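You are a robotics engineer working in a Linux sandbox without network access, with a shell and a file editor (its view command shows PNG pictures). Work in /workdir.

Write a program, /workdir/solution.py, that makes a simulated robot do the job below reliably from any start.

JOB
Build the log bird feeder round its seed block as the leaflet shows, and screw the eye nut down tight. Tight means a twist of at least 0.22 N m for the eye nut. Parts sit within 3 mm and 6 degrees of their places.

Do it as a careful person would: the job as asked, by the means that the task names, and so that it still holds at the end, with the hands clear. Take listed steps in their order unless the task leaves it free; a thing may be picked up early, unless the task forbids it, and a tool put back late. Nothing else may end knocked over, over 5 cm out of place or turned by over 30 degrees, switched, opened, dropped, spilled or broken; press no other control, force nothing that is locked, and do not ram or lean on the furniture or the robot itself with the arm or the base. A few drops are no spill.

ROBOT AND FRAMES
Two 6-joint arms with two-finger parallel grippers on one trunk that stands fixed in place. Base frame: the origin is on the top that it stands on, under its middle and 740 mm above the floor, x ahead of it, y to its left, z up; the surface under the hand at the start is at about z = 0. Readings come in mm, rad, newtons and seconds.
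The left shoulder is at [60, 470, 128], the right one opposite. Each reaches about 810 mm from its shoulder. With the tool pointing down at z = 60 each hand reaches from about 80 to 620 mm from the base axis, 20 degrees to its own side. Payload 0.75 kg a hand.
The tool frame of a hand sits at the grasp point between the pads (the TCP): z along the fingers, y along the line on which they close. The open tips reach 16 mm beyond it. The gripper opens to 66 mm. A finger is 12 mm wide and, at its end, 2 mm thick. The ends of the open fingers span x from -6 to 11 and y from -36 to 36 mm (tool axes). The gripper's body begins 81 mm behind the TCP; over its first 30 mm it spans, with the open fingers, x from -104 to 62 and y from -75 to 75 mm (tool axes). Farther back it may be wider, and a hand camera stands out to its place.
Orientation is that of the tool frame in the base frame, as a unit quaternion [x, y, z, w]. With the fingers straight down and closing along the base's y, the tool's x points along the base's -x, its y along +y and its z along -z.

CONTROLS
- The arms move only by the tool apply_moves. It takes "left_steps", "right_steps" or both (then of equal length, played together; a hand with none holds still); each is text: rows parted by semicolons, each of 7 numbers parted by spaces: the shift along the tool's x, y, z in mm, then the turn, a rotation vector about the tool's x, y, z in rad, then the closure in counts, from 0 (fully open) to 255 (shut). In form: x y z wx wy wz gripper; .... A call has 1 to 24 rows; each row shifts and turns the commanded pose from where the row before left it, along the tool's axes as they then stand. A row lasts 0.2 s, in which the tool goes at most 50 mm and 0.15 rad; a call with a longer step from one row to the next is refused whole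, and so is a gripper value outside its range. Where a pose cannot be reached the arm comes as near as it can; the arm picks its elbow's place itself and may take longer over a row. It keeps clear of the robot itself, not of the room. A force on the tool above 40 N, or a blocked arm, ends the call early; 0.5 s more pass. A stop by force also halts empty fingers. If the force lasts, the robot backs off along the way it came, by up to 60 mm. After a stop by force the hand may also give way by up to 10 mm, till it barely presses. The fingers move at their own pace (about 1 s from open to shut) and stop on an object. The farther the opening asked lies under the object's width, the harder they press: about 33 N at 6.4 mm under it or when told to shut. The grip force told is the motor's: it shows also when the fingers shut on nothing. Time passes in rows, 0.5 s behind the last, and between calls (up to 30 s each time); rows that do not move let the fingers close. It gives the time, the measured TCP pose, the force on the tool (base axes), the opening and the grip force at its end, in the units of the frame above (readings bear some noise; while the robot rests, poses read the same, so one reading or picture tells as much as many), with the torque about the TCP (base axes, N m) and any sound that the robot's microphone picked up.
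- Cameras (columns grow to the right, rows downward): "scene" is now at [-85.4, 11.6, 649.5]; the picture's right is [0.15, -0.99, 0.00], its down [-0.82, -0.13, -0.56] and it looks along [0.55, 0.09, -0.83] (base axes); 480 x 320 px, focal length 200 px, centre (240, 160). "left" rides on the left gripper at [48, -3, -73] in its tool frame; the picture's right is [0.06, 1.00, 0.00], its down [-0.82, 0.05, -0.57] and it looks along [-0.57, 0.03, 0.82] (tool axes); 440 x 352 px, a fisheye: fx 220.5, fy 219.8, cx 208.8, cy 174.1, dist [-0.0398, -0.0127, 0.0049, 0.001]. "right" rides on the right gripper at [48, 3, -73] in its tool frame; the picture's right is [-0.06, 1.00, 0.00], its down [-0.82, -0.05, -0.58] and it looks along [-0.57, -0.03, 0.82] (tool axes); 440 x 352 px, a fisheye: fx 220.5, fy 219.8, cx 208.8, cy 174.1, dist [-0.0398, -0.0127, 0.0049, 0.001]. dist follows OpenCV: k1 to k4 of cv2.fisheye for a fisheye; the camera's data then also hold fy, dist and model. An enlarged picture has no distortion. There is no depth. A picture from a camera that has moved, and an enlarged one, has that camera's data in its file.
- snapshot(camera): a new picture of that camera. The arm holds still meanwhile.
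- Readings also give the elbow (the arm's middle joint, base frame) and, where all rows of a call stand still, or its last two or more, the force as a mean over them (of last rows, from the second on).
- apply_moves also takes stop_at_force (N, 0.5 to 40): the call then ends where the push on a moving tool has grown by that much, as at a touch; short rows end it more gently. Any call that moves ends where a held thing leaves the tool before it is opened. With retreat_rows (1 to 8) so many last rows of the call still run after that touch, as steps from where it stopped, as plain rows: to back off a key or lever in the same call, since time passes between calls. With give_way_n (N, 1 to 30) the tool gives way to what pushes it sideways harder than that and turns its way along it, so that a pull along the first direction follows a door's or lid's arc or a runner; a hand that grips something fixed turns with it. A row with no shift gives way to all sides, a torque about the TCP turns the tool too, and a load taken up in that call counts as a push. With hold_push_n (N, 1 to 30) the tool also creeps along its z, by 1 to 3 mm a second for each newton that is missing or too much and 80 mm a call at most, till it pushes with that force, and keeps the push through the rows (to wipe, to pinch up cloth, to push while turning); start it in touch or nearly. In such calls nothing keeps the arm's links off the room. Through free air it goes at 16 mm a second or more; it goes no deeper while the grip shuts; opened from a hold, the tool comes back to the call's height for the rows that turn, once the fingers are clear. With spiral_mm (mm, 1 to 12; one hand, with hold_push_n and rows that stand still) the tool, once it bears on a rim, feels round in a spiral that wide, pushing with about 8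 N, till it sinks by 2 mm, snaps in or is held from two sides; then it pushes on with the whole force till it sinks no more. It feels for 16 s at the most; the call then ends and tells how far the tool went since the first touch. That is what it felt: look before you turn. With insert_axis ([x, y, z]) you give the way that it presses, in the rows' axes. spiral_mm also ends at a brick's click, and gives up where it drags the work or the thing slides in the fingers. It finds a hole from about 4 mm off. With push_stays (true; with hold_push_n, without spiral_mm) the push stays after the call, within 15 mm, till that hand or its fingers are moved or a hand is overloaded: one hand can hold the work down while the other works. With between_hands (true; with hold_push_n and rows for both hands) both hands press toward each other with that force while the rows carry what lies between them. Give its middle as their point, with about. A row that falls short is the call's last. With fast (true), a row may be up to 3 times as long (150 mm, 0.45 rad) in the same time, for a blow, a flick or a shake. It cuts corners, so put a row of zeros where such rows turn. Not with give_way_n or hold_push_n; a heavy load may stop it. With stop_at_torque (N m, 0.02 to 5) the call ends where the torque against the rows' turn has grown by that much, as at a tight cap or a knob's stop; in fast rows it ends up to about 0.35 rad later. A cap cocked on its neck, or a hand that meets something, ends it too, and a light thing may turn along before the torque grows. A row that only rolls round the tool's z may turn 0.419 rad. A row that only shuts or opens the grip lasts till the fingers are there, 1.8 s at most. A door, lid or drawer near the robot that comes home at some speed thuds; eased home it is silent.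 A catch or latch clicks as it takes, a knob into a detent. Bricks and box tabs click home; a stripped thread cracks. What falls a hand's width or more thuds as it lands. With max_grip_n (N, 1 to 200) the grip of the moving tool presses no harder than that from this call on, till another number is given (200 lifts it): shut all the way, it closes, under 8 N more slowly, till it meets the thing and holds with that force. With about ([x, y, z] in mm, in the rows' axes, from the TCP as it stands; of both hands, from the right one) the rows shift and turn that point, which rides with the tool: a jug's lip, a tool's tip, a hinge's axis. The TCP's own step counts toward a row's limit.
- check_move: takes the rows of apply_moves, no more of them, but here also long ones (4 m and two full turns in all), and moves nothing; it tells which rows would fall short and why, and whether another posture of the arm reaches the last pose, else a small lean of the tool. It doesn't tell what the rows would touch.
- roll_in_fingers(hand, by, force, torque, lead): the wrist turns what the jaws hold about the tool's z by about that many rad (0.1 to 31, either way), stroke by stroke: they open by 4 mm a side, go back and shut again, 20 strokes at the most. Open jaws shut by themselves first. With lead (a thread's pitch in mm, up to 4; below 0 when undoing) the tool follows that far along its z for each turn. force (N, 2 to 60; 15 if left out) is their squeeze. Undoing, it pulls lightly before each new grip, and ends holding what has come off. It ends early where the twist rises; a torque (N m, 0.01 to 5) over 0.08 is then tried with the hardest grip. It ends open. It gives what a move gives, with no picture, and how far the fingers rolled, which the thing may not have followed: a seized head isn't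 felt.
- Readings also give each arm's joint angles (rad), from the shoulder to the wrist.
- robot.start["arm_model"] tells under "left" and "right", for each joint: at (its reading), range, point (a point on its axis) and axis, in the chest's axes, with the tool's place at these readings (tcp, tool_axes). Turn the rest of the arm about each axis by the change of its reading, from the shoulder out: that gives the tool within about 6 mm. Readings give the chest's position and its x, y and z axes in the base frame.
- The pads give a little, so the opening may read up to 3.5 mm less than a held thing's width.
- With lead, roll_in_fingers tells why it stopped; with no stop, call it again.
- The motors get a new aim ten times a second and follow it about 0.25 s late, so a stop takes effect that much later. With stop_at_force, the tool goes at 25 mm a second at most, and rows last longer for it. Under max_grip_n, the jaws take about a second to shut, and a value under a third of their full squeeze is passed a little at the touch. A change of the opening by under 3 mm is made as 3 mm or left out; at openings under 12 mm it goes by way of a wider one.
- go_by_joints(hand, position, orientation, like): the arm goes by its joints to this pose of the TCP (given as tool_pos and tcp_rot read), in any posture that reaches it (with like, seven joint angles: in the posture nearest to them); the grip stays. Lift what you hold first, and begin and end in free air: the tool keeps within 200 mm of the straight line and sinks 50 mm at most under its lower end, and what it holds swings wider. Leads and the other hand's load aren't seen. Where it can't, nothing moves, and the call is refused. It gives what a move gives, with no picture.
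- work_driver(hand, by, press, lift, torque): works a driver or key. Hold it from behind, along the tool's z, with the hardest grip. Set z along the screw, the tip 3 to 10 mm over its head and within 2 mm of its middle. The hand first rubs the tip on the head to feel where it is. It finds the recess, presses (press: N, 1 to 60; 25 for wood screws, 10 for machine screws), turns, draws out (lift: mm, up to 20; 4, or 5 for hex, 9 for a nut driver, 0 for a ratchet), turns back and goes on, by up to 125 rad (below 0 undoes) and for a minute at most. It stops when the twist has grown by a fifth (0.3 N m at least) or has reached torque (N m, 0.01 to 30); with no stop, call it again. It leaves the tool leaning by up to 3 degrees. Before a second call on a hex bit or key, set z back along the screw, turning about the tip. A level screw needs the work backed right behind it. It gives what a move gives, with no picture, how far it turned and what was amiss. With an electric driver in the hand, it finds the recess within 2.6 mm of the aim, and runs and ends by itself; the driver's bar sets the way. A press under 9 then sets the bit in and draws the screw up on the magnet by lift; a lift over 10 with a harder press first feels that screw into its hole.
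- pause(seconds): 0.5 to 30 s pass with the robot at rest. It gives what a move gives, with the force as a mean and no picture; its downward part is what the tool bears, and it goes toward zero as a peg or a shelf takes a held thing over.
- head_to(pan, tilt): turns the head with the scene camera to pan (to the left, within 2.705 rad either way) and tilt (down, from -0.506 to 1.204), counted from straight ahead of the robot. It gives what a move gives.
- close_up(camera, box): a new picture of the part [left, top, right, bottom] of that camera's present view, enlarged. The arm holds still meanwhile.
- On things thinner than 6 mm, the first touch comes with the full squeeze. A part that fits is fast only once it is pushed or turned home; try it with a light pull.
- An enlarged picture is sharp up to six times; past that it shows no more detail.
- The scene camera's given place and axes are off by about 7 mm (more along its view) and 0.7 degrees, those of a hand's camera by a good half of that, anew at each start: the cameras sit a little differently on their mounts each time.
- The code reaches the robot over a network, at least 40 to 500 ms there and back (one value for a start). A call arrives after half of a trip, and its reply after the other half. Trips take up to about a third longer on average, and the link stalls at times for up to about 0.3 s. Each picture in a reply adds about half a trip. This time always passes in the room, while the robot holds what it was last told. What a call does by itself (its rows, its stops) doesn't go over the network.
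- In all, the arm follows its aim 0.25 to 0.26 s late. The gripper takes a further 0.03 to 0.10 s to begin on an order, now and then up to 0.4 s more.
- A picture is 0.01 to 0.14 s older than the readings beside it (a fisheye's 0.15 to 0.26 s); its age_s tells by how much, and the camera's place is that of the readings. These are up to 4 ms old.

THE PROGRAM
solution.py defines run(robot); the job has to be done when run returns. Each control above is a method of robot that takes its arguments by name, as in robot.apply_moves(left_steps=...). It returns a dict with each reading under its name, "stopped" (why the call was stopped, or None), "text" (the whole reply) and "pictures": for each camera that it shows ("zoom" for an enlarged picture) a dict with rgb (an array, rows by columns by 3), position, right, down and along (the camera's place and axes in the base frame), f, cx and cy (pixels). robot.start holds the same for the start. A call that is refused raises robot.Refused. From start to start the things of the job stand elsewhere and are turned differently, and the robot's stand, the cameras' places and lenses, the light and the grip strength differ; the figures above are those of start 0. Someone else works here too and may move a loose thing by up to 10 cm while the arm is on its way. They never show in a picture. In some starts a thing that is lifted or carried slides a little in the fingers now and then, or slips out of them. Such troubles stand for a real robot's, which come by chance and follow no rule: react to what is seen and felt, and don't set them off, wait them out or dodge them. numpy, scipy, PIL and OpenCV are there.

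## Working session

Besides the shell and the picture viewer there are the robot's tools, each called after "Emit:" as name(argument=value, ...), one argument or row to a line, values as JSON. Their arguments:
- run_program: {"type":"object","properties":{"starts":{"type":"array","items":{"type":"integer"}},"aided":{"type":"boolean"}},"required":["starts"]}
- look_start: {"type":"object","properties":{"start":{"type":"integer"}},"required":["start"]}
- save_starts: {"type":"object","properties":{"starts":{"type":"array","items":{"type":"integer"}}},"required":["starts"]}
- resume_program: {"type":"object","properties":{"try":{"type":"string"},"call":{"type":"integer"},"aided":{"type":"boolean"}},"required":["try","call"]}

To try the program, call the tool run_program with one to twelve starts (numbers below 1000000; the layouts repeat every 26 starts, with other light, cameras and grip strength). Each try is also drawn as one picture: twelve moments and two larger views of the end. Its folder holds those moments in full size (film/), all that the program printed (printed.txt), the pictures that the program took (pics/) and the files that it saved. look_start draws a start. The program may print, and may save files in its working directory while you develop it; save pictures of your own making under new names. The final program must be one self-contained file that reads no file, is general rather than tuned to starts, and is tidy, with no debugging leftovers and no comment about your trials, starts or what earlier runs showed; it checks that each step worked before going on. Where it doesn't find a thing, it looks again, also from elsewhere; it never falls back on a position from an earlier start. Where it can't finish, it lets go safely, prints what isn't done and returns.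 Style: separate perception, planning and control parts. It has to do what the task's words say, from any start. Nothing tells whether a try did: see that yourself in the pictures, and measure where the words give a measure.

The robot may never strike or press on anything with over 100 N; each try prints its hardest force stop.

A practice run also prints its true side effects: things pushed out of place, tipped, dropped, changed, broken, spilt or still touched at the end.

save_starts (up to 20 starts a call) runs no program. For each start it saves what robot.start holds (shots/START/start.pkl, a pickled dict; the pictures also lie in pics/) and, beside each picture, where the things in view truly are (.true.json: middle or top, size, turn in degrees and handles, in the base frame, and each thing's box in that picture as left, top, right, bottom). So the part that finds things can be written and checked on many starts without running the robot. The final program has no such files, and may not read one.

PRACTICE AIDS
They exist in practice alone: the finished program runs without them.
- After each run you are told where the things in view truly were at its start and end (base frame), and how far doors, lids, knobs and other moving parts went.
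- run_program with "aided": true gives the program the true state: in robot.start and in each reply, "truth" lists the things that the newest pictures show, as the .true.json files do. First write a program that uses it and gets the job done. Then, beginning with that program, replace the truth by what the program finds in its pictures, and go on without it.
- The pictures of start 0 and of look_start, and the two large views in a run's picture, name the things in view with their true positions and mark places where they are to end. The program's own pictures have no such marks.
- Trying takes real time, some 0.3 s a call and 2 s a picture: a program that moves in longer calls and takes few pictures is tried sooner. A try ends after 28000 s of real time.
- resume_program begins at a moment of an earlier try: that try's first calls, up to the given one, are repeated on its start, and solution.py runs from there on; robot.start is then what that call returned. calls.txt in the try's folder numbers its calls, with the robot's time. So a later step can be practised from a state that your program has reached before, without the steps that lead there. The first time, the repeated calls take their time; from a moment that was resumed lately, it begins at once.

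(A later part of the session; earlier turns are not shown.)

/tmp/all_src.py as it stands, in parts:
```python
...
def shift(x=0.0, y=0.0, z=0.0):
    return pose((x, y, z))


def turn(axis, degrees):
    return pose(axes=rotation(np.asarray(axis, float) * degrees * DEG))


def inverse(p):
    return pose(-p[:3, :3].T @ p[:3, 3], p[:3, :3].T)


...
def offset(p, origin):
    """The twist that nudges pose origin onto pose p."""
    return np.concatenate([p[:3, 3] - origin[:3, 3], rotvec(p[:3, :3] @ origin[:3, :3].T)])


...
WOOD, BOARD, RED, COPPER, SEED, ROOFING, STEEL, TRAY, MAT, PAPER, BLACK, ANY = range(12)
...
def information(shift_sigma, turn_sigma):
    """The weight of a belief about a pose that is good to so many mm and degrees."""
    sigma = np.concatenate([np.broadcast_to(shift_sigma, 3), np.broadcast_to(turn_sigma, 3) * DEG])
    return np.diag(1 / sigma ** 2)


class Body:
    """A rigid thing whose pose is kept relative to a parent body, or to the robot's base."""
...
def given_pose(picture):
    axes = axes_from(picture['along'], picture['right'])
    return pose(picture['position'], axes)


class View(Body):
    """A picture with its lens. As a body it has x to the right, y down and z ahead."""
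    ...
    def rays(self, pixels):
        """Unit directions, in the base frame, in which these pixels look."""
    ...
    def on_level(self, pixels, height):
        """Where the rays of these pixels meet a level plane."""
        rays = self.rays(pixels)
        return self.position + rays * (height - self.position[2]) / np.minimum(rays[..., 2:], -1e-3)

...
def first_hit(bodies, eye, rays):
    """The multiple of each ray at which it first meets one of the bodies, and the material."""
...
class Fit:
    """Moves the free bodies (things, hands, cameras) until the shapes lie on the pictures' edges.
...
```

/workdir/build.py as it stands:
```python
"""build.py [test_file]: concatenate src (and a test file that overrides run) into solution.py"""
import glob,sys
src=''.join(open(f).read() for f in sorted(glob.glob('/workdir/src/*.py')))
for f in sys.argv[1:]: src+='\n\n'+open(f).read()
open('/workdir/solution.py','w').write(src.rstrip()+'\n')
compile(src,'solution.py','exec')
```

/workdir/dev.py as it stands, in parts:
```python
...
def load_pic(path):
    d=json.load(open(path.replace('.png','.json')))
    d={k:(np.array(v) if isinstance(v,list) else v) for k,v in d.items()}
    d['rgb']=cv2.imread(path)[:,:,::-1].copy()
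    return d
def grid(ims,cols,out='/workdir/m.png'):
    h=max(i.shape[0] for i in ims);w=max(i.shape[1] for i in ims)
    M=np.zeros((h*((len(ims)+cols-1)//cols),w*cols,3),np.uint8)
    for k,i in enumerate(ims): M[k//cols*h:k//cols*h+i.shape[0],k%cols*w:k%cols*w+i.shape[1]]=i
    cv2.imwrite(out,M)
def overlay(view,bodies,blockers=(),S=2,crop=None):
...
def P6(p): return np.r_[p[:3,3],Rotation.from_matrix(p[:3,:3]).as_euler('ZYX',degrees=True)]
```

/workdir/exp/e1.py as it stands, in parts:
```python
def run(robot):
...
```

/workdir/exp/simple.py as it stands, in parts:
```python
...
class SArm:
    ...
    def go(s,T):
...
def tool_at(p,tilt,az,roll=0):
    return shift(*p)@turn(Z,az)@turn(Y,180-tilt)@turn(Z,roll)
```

Emit:
run_program(
  starts=[1,27],
)

```text
start 1: the program ran to its end; ended at 185 s after 225 calls; force stops 0; side effects: none; picture: runs/010_start1/film.png
truly, at the start (base frame, mm): feeder floor middle [447.0, 13.0, 103.0], turned 99.0 degrees; notched log middle [598.0, -336.0, 26.0], turned 90.0 degrees; notched log middle [598.0, -184.0, 26.0], turned 90.0 degrees; notched log middle [554.0, -336.0, 26.0], turned 90.0 degrees; notched log middle [554.0, -184.0, 26.0], turned 90.0 degrees; notched log middle [510.0, -336.0, 26.0], turned 90.0 degrees; notched log middle [510.0, -184.0, 26.0], turned 90.0 degrees; notched log middle [466.0, -336.0, 26.0], turned 90.0 degrees; notched log middle [466.0, -184.0, 26.0], turned 90.0 degrees; notched log middle [422.0, -336.0, 26.0], turned 90.0 degrees; notched log middle [422.0, -184.0, 26.0], turned 90.0 degrees; seed block middle [591.0, 172.0, 49.0], turned 91.0 degrees; gable middle [458.0, 150.0, 46.0], turned -179.0 degrees; gable middle [458.0, 194.0, 46.0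], turned -179.0 degrees; feeder roof middle [455.0, 366.0, 47.0], turned -176.0 degrees; copper collar middle [590.0, 262.0, 16.0], turned 91.0 degrees
truly, at the end (base frame, mm): feeder floor middle [447.0, 13.0, 103.0], turned 99.0 degrees; notched log middle [598.0, -336.0, 26.0], turned 90.0 degrees; notched log middle [598.0, -184.0, 26.0], turned 90.0 degrees; notched log middle [554.0, -336.0, 26.0], turned 90.0 degrees; notched log middle [554.0, -184.0, 26.0], turned 90.0 degrees; notched log middle [510.0, -336.0, 26.0], turned 90.0 degrees; notched log middle [510.0, -184.0, 26.0], turned 90.0 degrees; notched log middle [466.0, -336.0, 26.0], turned 90.0 degrees; notched log middle [466.0, -184.0, 26.0], turned 90.0 degrees; notched log middle [422.0, -336.0, 26.0], turned 90.0 degrees; notched log middle [422.0, -184.0, 26.0], turned 90.0 degrees; seed block middle [591.0, 172.0, 49.0], turned 91.0 degrees; gable middle [458.0, 150.0, 46.0], turned -179.0 degrees; gable middle [458.0, 194.0, 46.0], turned -179.0 degrees; feeder roof middle [455.0, 366.0, 47.0], turned -176.0 degrees; copper collar middle [590.0, 262.0, 16.0], turned 91.0 degrees
right hand would fall short: row 2 (row 2: joint 2 at its end (1 is at the shoulder); short by 113.0 mm and 0.0 rad; no clear posture reaches the last pose from here)
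left hand would fall short: row 2 (row 2: joint 2 at its end (1 is at the shoulder); short by 99.0 mm and 0.0 rad; no clear posture reaches the last pose from here)

start 27: the program ran to its end; ended at 126 s after 225 calls; force stops 0; side effects: none; picture: runs/010_start27/film.png
truly, at the start (base frame, mm): feeder floor middle [447.0, 13.0, 103.0], turned 99.0 degrees; notched log middle [598.0, -336.0, 26.0], turned 90.0 degrees; notched log middle [598.0, -184.0, 26.0], turned 90.0 degrees; notched log middle [554.0, -336.0, 26.0], turned 90.0 degrees; notched log middle [554.0, -184.0, 26.0], turned 90.0 degrees; notched log middle [510.0, -336.0, 26.0], turned 90.0 degrees; notched log middle [510.0, -184.0, 26.0], turned 90.0 degrees; notched log middle [466.0, -336.0, 26.0], turned 90.0 degrees; notched log middle [466.0, -184.0, 26.0], turned 90.0 degrees; notched log middle [422.0, -336.0, 26.0], turned 90.0 degrees; notched log middle [422.0, -184.0, 26.0], turned 90.0 degrees; seed block middle [591.0, 172.0, 49.0], turned 91.0 degrees; gable middle [459.0, 150.0, 46.0], turned -179.0 degrees; gable middle [458.0, 194.0, 46.0], turned -179.0 degrees; feeder roof middle [455.0, 366.0, 47.0], turned -176.0 degrees; copper collar middle [590.0, 262.0, 16.0], turned 91.0 degrees
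truly, at the end (base frame, mm): feeder floor middle [447.0, 13.0, 103.0], turned 99.0 degrees; notched log middle [598.0, -336.0, 26.0], turned 90.0 degrees; notched log middle [598.0, -184.0, 26.0], turned 90.0 degrees; notched log middle [554.0, -336.0, 26.0], turned 90.0 degrees; notched log middle [554.0, -184.0, 26.0], turned 90.0 degrees; notched log middle [510.0, -336.0, 26.0], turned 90.0 degrees; notched log middle [510.0, -184.0, 26.0], turned 90.0 degrees; notched log middle [466.0, -336.0, 26.0], turned 90.0 degrees; notched log middle [466.0, -184.0, 26.0], turned 90.0 degrees; notched log middle [422.0, -336.0, 26.0], turned 90.0 degrees; notched log middle [422.0, -184.0, 26.0], turned 90.0 degrees; seed block middle [591.0, 172.0, 49.0], turned 91.0 degrees; gable middle [459.0, 150.0, 46.0], turned -179.0 degrees; gable middle [458.0, 194.0, 46.0], turned -179.0 degrees; feeder roof middle [455.0, 366.0, 47.0], turned -176.0 degrees; copper collar middle [590.0, 262.0, 16.0], turned 91.0 degrees
right hand would fall short: row 2 (row 2: joint 2 at its end (1 is at the shoulder); short by 111.0 mm and 0.0 rad; no clear posture reaches the last pose from here)
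left hand would fall short: row 2 (row 2: joint 2 at its end (1 is at the shoulder); short by 95.0 mm and 0.0 rad; no clear posture reaches the last pose from here)
```

```bash
cd /workdir; cat > t2.py <<'E'
from dev import *
sh={k:globals()[k+'_shape']() for k in 'log gable floor seed roof collar nut'.split()}
def at(k,x,y,z,yaw,pitch=0):
    b=Body(shift(x,y,z)@turn(Z,yaw)@turn(Y,pitch),sh[k]);b.kind=k;return b
def scene1():
    B=[at('floor',447,13,0,99),at('seed',591,172,48.5,0),at('gable',458,150,26,1),at('gable',458,194,26,1),at('roof',457,368,82,94)@0 if 0 else at('roof',457,368,82,94),at('collar',590,262,11,0),at('nut',588,342,11,91)]
    B[4].local=B[4].local@turn(X,-3)
    return B+[at('log',x,y,26,90) for x in (422,466,510,554,598) for y in (-184,-336)]
if __name__=='__main__':
    sc,log,start=pickle.load(open('runs/010_start1/data.pkl','rb'))
    B=scene1()
    head=Body(given_pose(sc[0]));V=[View(p,np.eye(4),head) for p in sc]
    Fit(V,B[1:4]+B[5:],{head:information(7,.7)},B).run((16,10,6,4,2))
    print(offset(head.pose,given_pose(sc[0]))*[1,1,1,57,57,57])
    pics=[load_pic(f'runs/004_start1/pics/00{k}_zoom.png') for k in (1,2,3)]
    W=[View(p,np.eye(4),head) for p in pics]
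    print(W[0].on_level([[140,115],[423,137]],11),W[1].on_level([[106,292]],11),W[2].on_level([[61,82],[65,266],[420,300]],11))
    print(W[2].on_level([[87,254],[109,256],[191,264],[215,267],[267,272],[290,274]],18))
    print(W[0].on_level([[400,216],[400,226]],18))
    grid([overlay(v,B,S=1.2) for v in V]+[l['pic']['rgb'][:,:,::-1] for l in (log[3],log[14],log[60])],3)
E
python3 t2.py
```

```text
[ 5.1  -0.85 35.57 -0.65  1.6   0.02]
[[624.49 451.49  11.  ]
 [628.53 144.35  11.  ]] [[378.15 139.25  11.  ]] [[ 622.28 -105.83   11.  ]
 [ 393.1  -108.33   11.  ]
 [ 394.66 -413.6    11.  ]]
[[ 403.43 -126.58   18.  ]
 [ 403.62 -145.87   18.  ]
 [ 403.75 -217.27   18.  ]
 [ 403.09 -237.95   18.  ]
 [ 403.25 -282.67   18.  ]
 [ 403.54 -302.38   18.  ]]
[[509.7  148.44  18.  ]
 [497.01 146.29  18.  ]]
```

View /workdir/m.png

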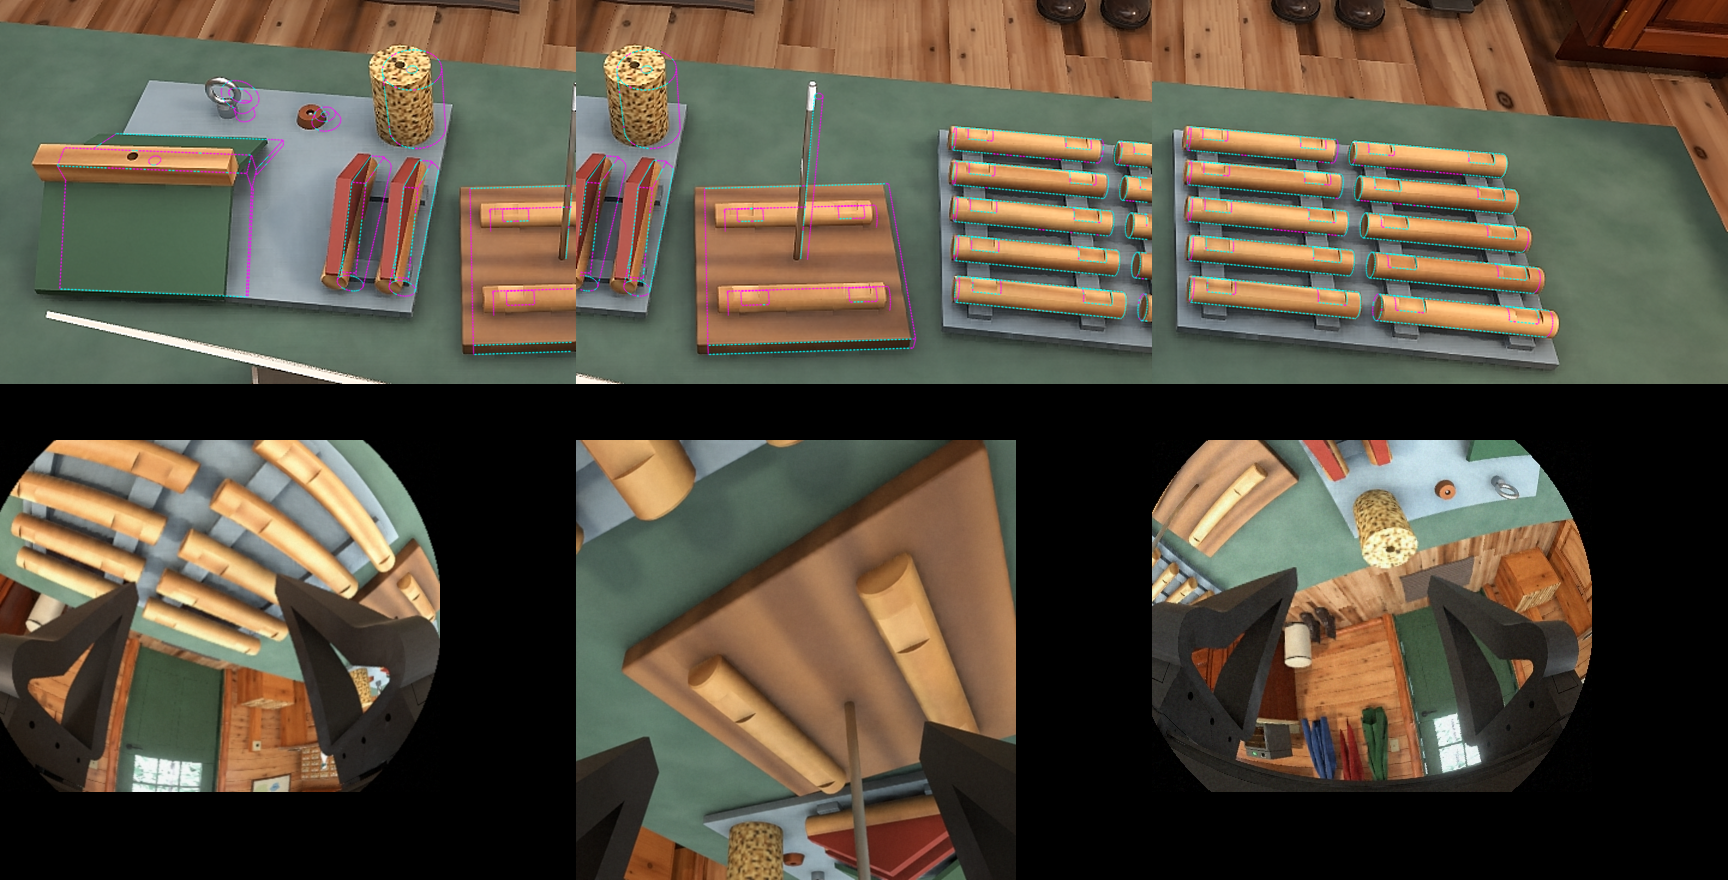

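```bash
cd /workdir; cat > t3.py <<'E'
from dev import *
sh={k:globals()[k+'_shape']() for k in 'log gable floor seed roof collar nut'.split()}
def truth(s):
    T={}
    for c in ['scene','left','right']:
        for t in json.load(open(f'shots/{s}/pics/000_{c}.true.json'))['things']: T[(t['name'],tuple(t['centre']))]=t
    return list(T.values())
def bodies(things):
    B=[]
    for t in things:
        k={'feeder floor':'floor','notched log':'log','gable':'gable','seed block':'seed','feeder roof':'roof','copper collar':'collar'}.get(t['name'])
        if k is None or t['tilt']>10: continue
        s=sh[k];b=Body(shift(*t['centre'])@turn(Z,t['yaw']+(90 if k=='roof' else 0))@shift(*(-(s.low+s.high)/2)),s);b.kind=k;B.append(b)
    return B
if __name__=='__main__':
  names='WOOD BOARD RED COPPER SEED ROOFING STEEL TRAY MAT'.split()
  rows=[]
  for s in range(26):
    d=pickle.load(open(f'shots/{s}/start.pkl','rb'));pic=d['pictures']['scene'];B=bodies(truth(s))
    v=View(pic,given_pose(pic));best=None
    f=Fit([v],B,{v:information(5,.7)}).run((3,2,1))
    uv=np.stack(np.meshgrid(np.arange(480),np.arange(320)),-1).reshape(-1,2)
    _,m=first_hit(B,v.position,v.rays(uv));m=m.reshape(320,480)
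    P=v.on_level(uv,0).reshape(320,480,3)
    fl=B[0].position
    m[(m==ANY)&(abs(P[...,0]-680)<40)&(abs(P[...,1]+100)<250)]=MAT
    g=[b for b in B if b.kind=='gable'][-1].position
    m[(m==ANY)&(abs(P[...,0]-g[0]-100)<40)&(abs(P[...,1]-g[1]-110)<50)]=TRAY
    L=np.log(v.rgb+6);ch=np.stack([L[...,0]-L[...,1],L[...,2]-L[...,1],L[...,1]],-1)
    row=[]
    for k in range(9):
        e=cv2.erode((m==k).astype(np.uint8),np.ones((2,2)))>0
        e&=v.rgb.max(2)>75
        row.append(np.median(ch[e],0) if e.sum()>3 else [np.nan]*3)
    rows.append(row)
  rows=np.array(rows)
  for k,n in enumerate(names): print(n,np.nanmedian(rows[:,k],0),np.nanstd(rows[:,k],0),'rel mat',np.nanmedian(rows[:,k]-rows[:,8],0),np.nanstd(rows[:,k]-rows[:,8],0))
  print(rows[:,8].T);print(rows[:,0].T)
E
python3 t3.py
```

```text
WOOD [ 0.25 -0.37  5.1 ] [0.05 0.06 0.19] rel mat [ 0.35 -0.16  0.17] [0.19 0.09 0.15]
BOARD [ 0.32 -0.33  4.78] [0.04 0.04 0.13] rel mat [ 0.45 -0.16 -0.09] [0.18 0.06 0.12]
RED [ 0.65 -0.17  4.44] [0.07 0.05 0.19] rel mat [ 0.74 -0.   -0.44] [0.18 0.06 0.18]
COPPER [ 0.34 -0.16  4.49] [0.16 0.1  0.21] rel mat [ 0.34 -0.   -0.38] [0.25 0.12 0.25]
SEED [ 0.16 -0.3   4.74] [0.06 0.11 0.18] rel mat [ 0.29 -0.11 -0.21] [0.18 0.12 0.15]
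ROOFING [-0.28 -0.23  4.77] [0.05 0.04 0.13] rel mat [-0.17 -0.05 -0.15] [0.19 0.07 0.13]
STEEL [ 0.01 -0.19  4.74] [0.12 0.08 0.22] rel mat [ 0.16 -0.01 -0.17] [0.22 0.11 0.22]
TRAY [-0.1   0.04  5.19] [0.04 0.04 0.2 ] rel mat [0.02 0.21 0.3 ] [0.19 0.07 0.18]
MAT [-0.13 -0.18  4.91] [0.18 0.06 0.1 ] rel mat [0. 0. 0.] [0. 0. 0.]
[[-0.23 -0.16 -0.16  0.27 -0.12  0.25 -0.17  0.27 -0.17  0.05  0.15 -0.18 -0.14 -0.02 -0.17 -0.14  0.29  0.18 -0.09 -0.2  -0.14 -0.18  0.12 -0.16  0.25 -0.06]
 [-0.13 -0.16 -0.15 -0.29 -0.18 -0.3  -0.16 -0.26 -0.16 -0.23 -0.23 -0.19 -0.22 -0.05 -0.11 -0.14 -0.34 -0.23 -0.17 -0.16 -0.18 -0.11 -0.24 -0.19 -0.25 -0.15]
 [ 5.01  4.89  4.87  4.96  4.84  4.94  4.96  4.97  4.95  4.9   4.92  4.89  4.86  4.75  4.86  4.84  4.96  5.08  4.96  5.24  4.89  4.99  4.95  4.84  4.83  4.79]]
[[ 0.2   0.3   0.28  0.25  0.26  0.25  0.28  0.23  0.27  0.18  0.23  0.26  0.2   0.26  0.28  0.28  0.25  0.19  0.27  0.08  0.22  0.21  0.19  0.29  0.27  0.17]
 [-0.35 -0.41 -0.4  -0.37 -0.27 -0.4  -0.41 -0.33 -0.41 -0.23 -0.37 -0.41 -0.3  -0.35 -0.35 -0.4  -0.4  -0.34 -0.43 -0.34 -0.29 -0.36 -0.25 -0.41 -0.38 -0.25]
 [ 5.16  5.11  5.04  5.08  4.71  5.18  5.14  5.14  5.15  4.7   5.19  5.02  4.78  5.05  5.07  5.    5.2   5.15  5.19  5.46  4.76  5.19  4.79  5.12  5.08  4.67]]
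```

```bash
cd /workdir; cat > exp/e2.py <<'E'
def run(robot):
    L=SArm(robot,'left');R=SArm(robot,'right');log=[]
    for A,s in ((R,-1),(L,1)):
        A.go(shift(z=60)@A.cmd)
        A.go(tool_at([300,s*450,260],0,0))
        A.go(tool_at([290,s*400,190],-15,0))
        for g in (0,80,160,230,255):
            A.g=g;A.rows([A.cmd,A.cmd]);A.rows([A.cmd])
            log.append(dict(h=A.h,g=g,T=A.T,open=A.d[A.h+'_opening'],ff=A.d[A.h+'_finger_force'],fish=robot.snapshot(camera=A.h)['pictures'][A.h],zoom=robot.close_up(camera=A.h,box=[100,80,320,300])['pictures']['zoom']))
        A.g=0
    pickle.dump(log,open('data.pkl','wb'))
    print([(l['g'],l['open'],l['ff']) for l in log])
E
python3 build.py exp/simple.py exp/e2.py
```

```text
(no output)
```

Emit:
run_program(
  starts=[1,27,53,20],
)

```text
start 1: the program ran to its end; ended at 42 s after 46 calls; force stops 0; side effects: none; picture: runs/011_start1/film.png
truly, at the start (base frame, mm): feeder floor middle [447.0, 13.0, 103.0], turned 99.0 degrees; notched log middle [598.0, -336.0, 26.0], turned 90.0 degrees; notched log middle [598.0, -184.0, 26.0], turned 90.0 degrees; notched log middle [554.0, -336.0, 26.0], turned 90.0 degrees; notched log middle [554.0, -184.0, 26.0], turned 90.0 degrees; notched log middle [510.0, -336.0, 26.0], turned 90.0 degrees; notched log middle [510.0, -184.0, 26.0], turned 90.0 degrees; notched log middle [466.0, -336.0, 26.0], turned 90.0 degrees; notched log middle [466.0, -184.0, 26.0], turned 90.0 degrees; notched log middle [422.0, -336.0, 26.0], turned 90.0 degrees; notched log middle [422.0, -184.0, 26.0], turned 90.0 degrees; seed block middle [591.0, 172.0, 49.0], turned 91.0 degrees; gable middle [458.0, 150.0, 46.0], turned -179.0 degrees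; gable middle [458.0, 194.0, 46.0], turned -179.0 degrees; feeder roof middle [455.0, 366.0, 47.0], turned -176.0 degrees; copper collar middle [590.0, 262.0, 16.0], turned 91.0 degrees
truly, at the end (base frame, mm): feeder floor middle [447.0, 13.0, 103.0], turned 99.0 degrees; notched log middle [598.0, -336.0, 26.0], turned 90.0 degrees; notched log middle [598.0, -184.0, 26.0], turned 90.0 degrees; notched log middle [554.0, -336.0, 26.0], turned 90.0 degrees; notched log middle [554.0, -184.0, 26.0], turned 90.0 degrees; notched log middle [510.0, -336.0, 26.0], turned 90.0 degrees; notched log middle [510.0, -184.0, 26.0], turned 90.0 degrees; notched log middle [466.0, -336.0, 26.0], turned 90.0 degrees; notched log middle [466.0, -184.0, 26.0], turned 90.0 degrees; notched log middle [422.0, -336.0, 26.0], turned 90.0 degrees; notched log middle [422.0, -184.0, 26.0], turned 90.0 degrees; seed block middle [591.0, 172.0, 49.0], turned 91.0 degrees; gable middle [458.0, 150.0, 46.0], turned -179.0 degrees; gable middle [458.0, 194.0, 46.0], turned -179.0 degrees; feeder roof middle [455.0, 366.0, 47.0], turned -176.0 degrees; copper collar middle [590.0, 262.0, 16.0], turned 91.0 degrees
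[(0, 66.0, 0.0), (80, 45.0, 0.1), (160, 25.0, 0.0), (230, 6.0, 0.0), (255, 0.0, 26.3), (0, 66.0, 0.0), (80, 45.0, 0.1), (160, 25.0, 0.1), (230, 6.0, 0.2), (255, 0.0, 25.9)]

start 27: the program ran to its end; ended at 30 s after 46 calls; force stops 0; side effects: none; picture: runs/011_start27/film.png
truly, at the start (base frame, mm): feeder floor middle [447.0, 13.0, 103.0], turned 99.0 degrees; notched log middle [598.0, -336.0, 26.0], turned 90.0 degrees; notched log middle [598.0, -184.0, 26.0], turned 90.0 degrees; notched log middle [554.0, -336.0, 26.0], turned 90.0 degrees; notched log middle [554.0, -184.0, 26.0], turned 90.0 degrees; notched log middle [510.0, -336.0, 26.0], turned 90.0 degrees; notched log middle [510.0, -184.0, 26.0], turned 90.0 degrees; notched log middle [466.0, -336.0, 26.0], turned 90.0 degrees; notched log middle [466.0, -184.0, 26.0], turned 90.0 degrees; notched log middle [422.0, -336.0, 26.0], turned 90.0 degrees; notched log middle [422.0, -184.0, 26.0], turned 90.0 degrees; seed block middle [591.0, 172.0, 49.0], turned 91.0 degrees; gable middle [459.0, 150.0, 46.0], turned -179.0 degrees; gable middle [458.0, 194.0, 46.0], turned -179.0 degrees; feeder roof middle [455.0, 366.0, 47.0], turned -176.0 degrees; copper collar middle [590.0, 262.0, 16.0], turned 91.0 degrees
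truly, at the end (base frame, mm): feeder floor middle [447.0, 13.0, 103.0], turned 99.0 degrees; notched log middle [598.0, -336.0, 26.0], turned 90.0 degrees; notched log middle [598.0, -184.0, 26.0], turned 90.0 degrees; notched log middle [554.0, -336.0, 26.0], turned 90.0 degrees; notched log middle [554.0, -184.0, 26.0], turned 90.0 degrees; notched log middle [510.0, -336.0, 26.0], turned 90.0 degrees; notched log middle [510.0, -184.0, 26.0], turned 90.0 degrees; notched log middle [466.0, -336.0, 26.0], turned 90.0 degrees; notched log middle [466.0, -184.0, 26.0], turned 90.0 degrees; notched log middle [422.0, -336.0, 26.0], turned 90.0 degrees; notched log middle [422.0, -184.0, 26.0], turned 90.0 degrees; seed block middle [591.0, 172.0, 49.0], turned 91.0 degrees; gable middle [459.0, 150.0, 46.0], turned -179.0 degrees; gable middle [458.0, 194.0, 46.0], turned -179.0 degrees; feeder roof middle [455.0, 366.0, 47.0], turned -176.0 degrees; copper collar middle [590.0, 262.0, 16.0], turned 91.0 degrees
[(0, 66.0, 0.1), (80, 45.0, 0.0), (160, 25.0, 0.1), (230, 6.0, 0.0), (255, 0.0, 26.0), (0, 66.0, 0.1), (80, 45.0, 0.1), (160, 25.0, 0.1), (230, 6.0, 0.1), (255, 0.0, 25.7)]

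start 53: the program ran to its end; ended at 38 s after 46 calls; force stops 0; side effects: none; picture: runs/011_start53/film.png
truly, at the start (base frame, mm): feeder floor middle [447.0, 13.0, 103.0], turned 99.0 degrees; notched log middle [598.0, -336.0, 26.0], turned 90.0 degrees; notched log middle [598.0, -184.0, 26.0], turned 90.0 degrees; notched log middle [554.0, -336.0, 26.0], turned 90.0 degrees; notched log middle [554.0, -184.0, 26.0], turned 90.0 degrees; notched log middle [510.0, -336.0, 26.0], turned 90.0 degrees; notched log middle [510.0, -184.0, 26.0], turned 90.0 degrees; notched log middle [466.0, -336.0, 26.0], turned 90.0 degrees; notched log middle [466.0, -184.0, 26.0], turned 90.0 degrees; notched log middle [422.0, -336.0, 26.0], turned 90.0 degrees; notched log middle [422.0, -184.0, 26.0], turned 90.0 degrees; seed block middle [591.0, 172.0, 49.0], turned 91.0 degrees; gable middle [458.0, 150.0, 46.0], turned -179.0 degrees; gable middle [458.0, 194.0, 46.0], turned -179.0 degrees; feeder roof middle [455.0, 366.0, 47.0], turned -176.0 degrees; copper collar middle [590.0, 262.0, 16.0], turned 91.0 degrees
truly, at the end (base frame, mm): feeder floor middle [447.0, 13.0, 103.0], turned 99.0 degrees; notched log middle [598.0, -336.0, 26.0], turned 90.0 degrees; notched log middle [598.0, -184.0, 26.0], turned 90.0 degrees; notched log middle [554.0, -336.0, 26.0], turned 90.0 degrees; notched log middle [554.0, -184.0, 26.0], turned 90.0 degrees; notched log middle [510.0, -336.0, 26.0], turned 90.0 degrees; notched log middle [510.0, -184.0, 26.0], turned 90.0 degrees; notched log middle [466.0, -336.0, 26.0], turned 90.0 degrees; notched log middle [466.0, -184.0, 26.0], turned 90.0 degrees; notched log middle [422.0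, -336.0, 26.0], turned 90.0 degrees; notched log middle [422.0, -184.0, 26.0], turned 90.0 degrees; seed block middle [591.0, 172.0, 49.0], turned 91.0 degrees; gable middle [458.0, 150.0, 46.0], turned -179.0 degrees; gable middle [458.0, 194.0, 46.0], turned -179.0 degrees; feeder roof middle [455.0, 366.0, 47.0], turned -176.0 degrees; copper collar middle [590.0, 262.0, 16.0], turned 91.0 degrees
[(0, 66.0, 0.1), (80, 45.1, 0.1), (160, 25.1, 0.1), (230, 6.0, 0.0), (255, 0.0, 24.3), (0, 66.0, 0.1), (80, 45.1, 0.0), (160, 25.1, 0.1), (230, 6.0, 0.1), (255, 0.0, 24.3)]

start 20: the program ran to its end; ended at 45 s after 46 calls; force stops 0; side effects: none; picture: runs/011_start20/film.png
truly, at the start (base frame, mm): feeder floor middle [479.0, -2.0, 103.0], turned 89.0 degrees; notched log middle [598.0, -336.0, 26.0], turned 90.0 degrees; notched log middle [598.0, -184.0, 26.0], turned 90.0 degrees; notched log middle [554.0, -336.0, 26.0], turned 90.0 degrees; notched log middle [554.0, -184.0, 26.0], turned 90.0 degrees; notched log middle [510.0, -336.0, 26.0], turned 90.0 degrees; notched log middle [510.0, -184.0, 26.0], turned 90.0 degrees; notched log middle [466.0, -336.0, 26.0], turned 90.0 degrees; notched log middle [466.0, -184.0, 26.0], turned 90.0 degrees; notched log middle [422.0, -336.0, 26.0], turned 90.0 degrees; notched log middle [422.0, -184.0, 26.0], turned 90.0 degrees; seed block middle [598.0, 180.0, 49.0], turned 90.0 degrees; gable middle [465.0, 160.0, 46.0], turned -180.0 degrees; gable middle [465.0, 204.0, 46.0], turned -180.0 degrees; feeder roof middle [470.0, 342.0, 48.0], turned 90.0 degrees; copper collar middle [598.0, 270.0, 16.0], turned 90.0 degrees
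truly, at the end (base frame, mm): feeder floor middle [479.0, -2.0, 103.0], turned 89.0 degrees; notched log middle [598.0, -336.0, 26.0], turned 90.0 degrees; notched log middle [598.0, -184.0, 26.0], turned 90.0 degrees; notched log middle [554.0, -336.0, 26.0], turned 90.0 degrees; notched log middle [554.0, -184.0, 26.0], turned 90.0 degrees; notched log middle [510.0, -336.0, 26.0], turned 90.0 degrees; notched log middle [510.0, -184.0, 26.0], turned 90.0 degrees; notched log middle [466.0, -336.0, 26.0], turned 90.0 degrees; notched log middle [466.0, -184.0, 26.0], turned 90.0 degrees; notched log middle [422.0, -336.0, 26.0], turned 90.0 degrees; notched log middle [422.0, -184.0, 26.0], turned 90.0 degrees; seed block middle [598.0, 180.0, 49.0], turned 90.0 degrees; gable middle [465.0, 160.0, 46.0], turned -180.0 degrees; gable middle [465.0, 204.0, 46.0], turned -180.0 degrees; feeder roof middle [470.0, 342.0, 48.0], turned 90.0 degrees; eye nut middle [581.0, 394.0, 18.0], turned -75.0 degrees
[(0, 66.0, 0.0), (80, 45.1, 0.1), (160, 25.0, 0.1), (230, 6.0, 0.1), (255, 0.0, 24.9), (0, 66.0, 0.1), (80, 45.1, 0.1), (160, 25.0, 0.0), (230, 6.0, 0.0), (255, 0.0, 24.8)]
```

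```bash
cd /workdir; python3 - <<'E'
from dev import *
log=pickle.load(open('runs/011_start27/data.pkl','rb'))
ims=[]
for l,k,S in ((log[5],'fish',2),(log[7],'fish',2),(log[5],'zoom',2),(log[7],'zoom',2)):
    im=cv2.resize(((l[k]['rgb'][:,:,::-1]/255.)**0.5*255).astype(np.uint8),None,fx=S,fy=S,interpolation=cv2.INTER_CUBIC)
    if k=='fish': im=im[200:]
    else: im=im[150:654]
    ims.append(im)
    print(P6(inverse(l['T'])@given_pose(l[k])),l[k]['f'],l[k]['cx'],l[k]['cy'])
grid(ims,2)
for s in (1,53,20):
    for l in pickle.load(open(f'runs/011_start{s}/data.pkl','rb'))[::5]: print(l['h'],P6(inverse(l['T'])@given_pose(l['fish'])),l['fish']['f'],l['fish']['cx'],l['fish']['cy'],l['fish']['dist'])
E
```

```text
[ 48.51  -3.24 -73.06  86.5   -0.05 -35.15] 220.5 208.8 174.1
[ 48.63  -2.76 -73.28  86.53   0.03 -35.13] 220.5 208.8 174.1
[ 48.51  -3.24 -73.06  86.5   -0.04 -35.15] 337.7 216.7 180.7
[ 48.63  -2.76 -73.28  86.53   0.03 -35.13] 337.7 216.7 180.7
right [ 47.71   3.08 -72.32  93.37   0.09 -35.07] 220.5 208.8 174.1 [-0.04 -0.01  0.    0.  ]
left [ 48.53  -2.65 -72.99  86.53   0.1  -35.2 ] 220.5 208.8 174.1 [-0.04 -0.01  0.    0.  ]
right [ 47.25   3.16 -72.56  93.39   0.04 -35.03] 220.5 208.8 174.1 [-0.04 -0.01  0.    0.  ]
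left [ 47.4   -2.07 -73.27  86.57   0.02 -35.03] 220.5 208.8 174.1 [-0.04 -0.01  0.    0.  ]
right [ 48.06   3.12 -72.56  93.43  -0.14 -35.03] 220.5 208.8 174.1 [-0.04 -0.01  0.    0.  ]
left [ 48.56  -3.01 -73.11  86.71  -0.11 -35.01] 220.5 208.8 174.1 [-0.04 -0.01  0.    0.  ]
```

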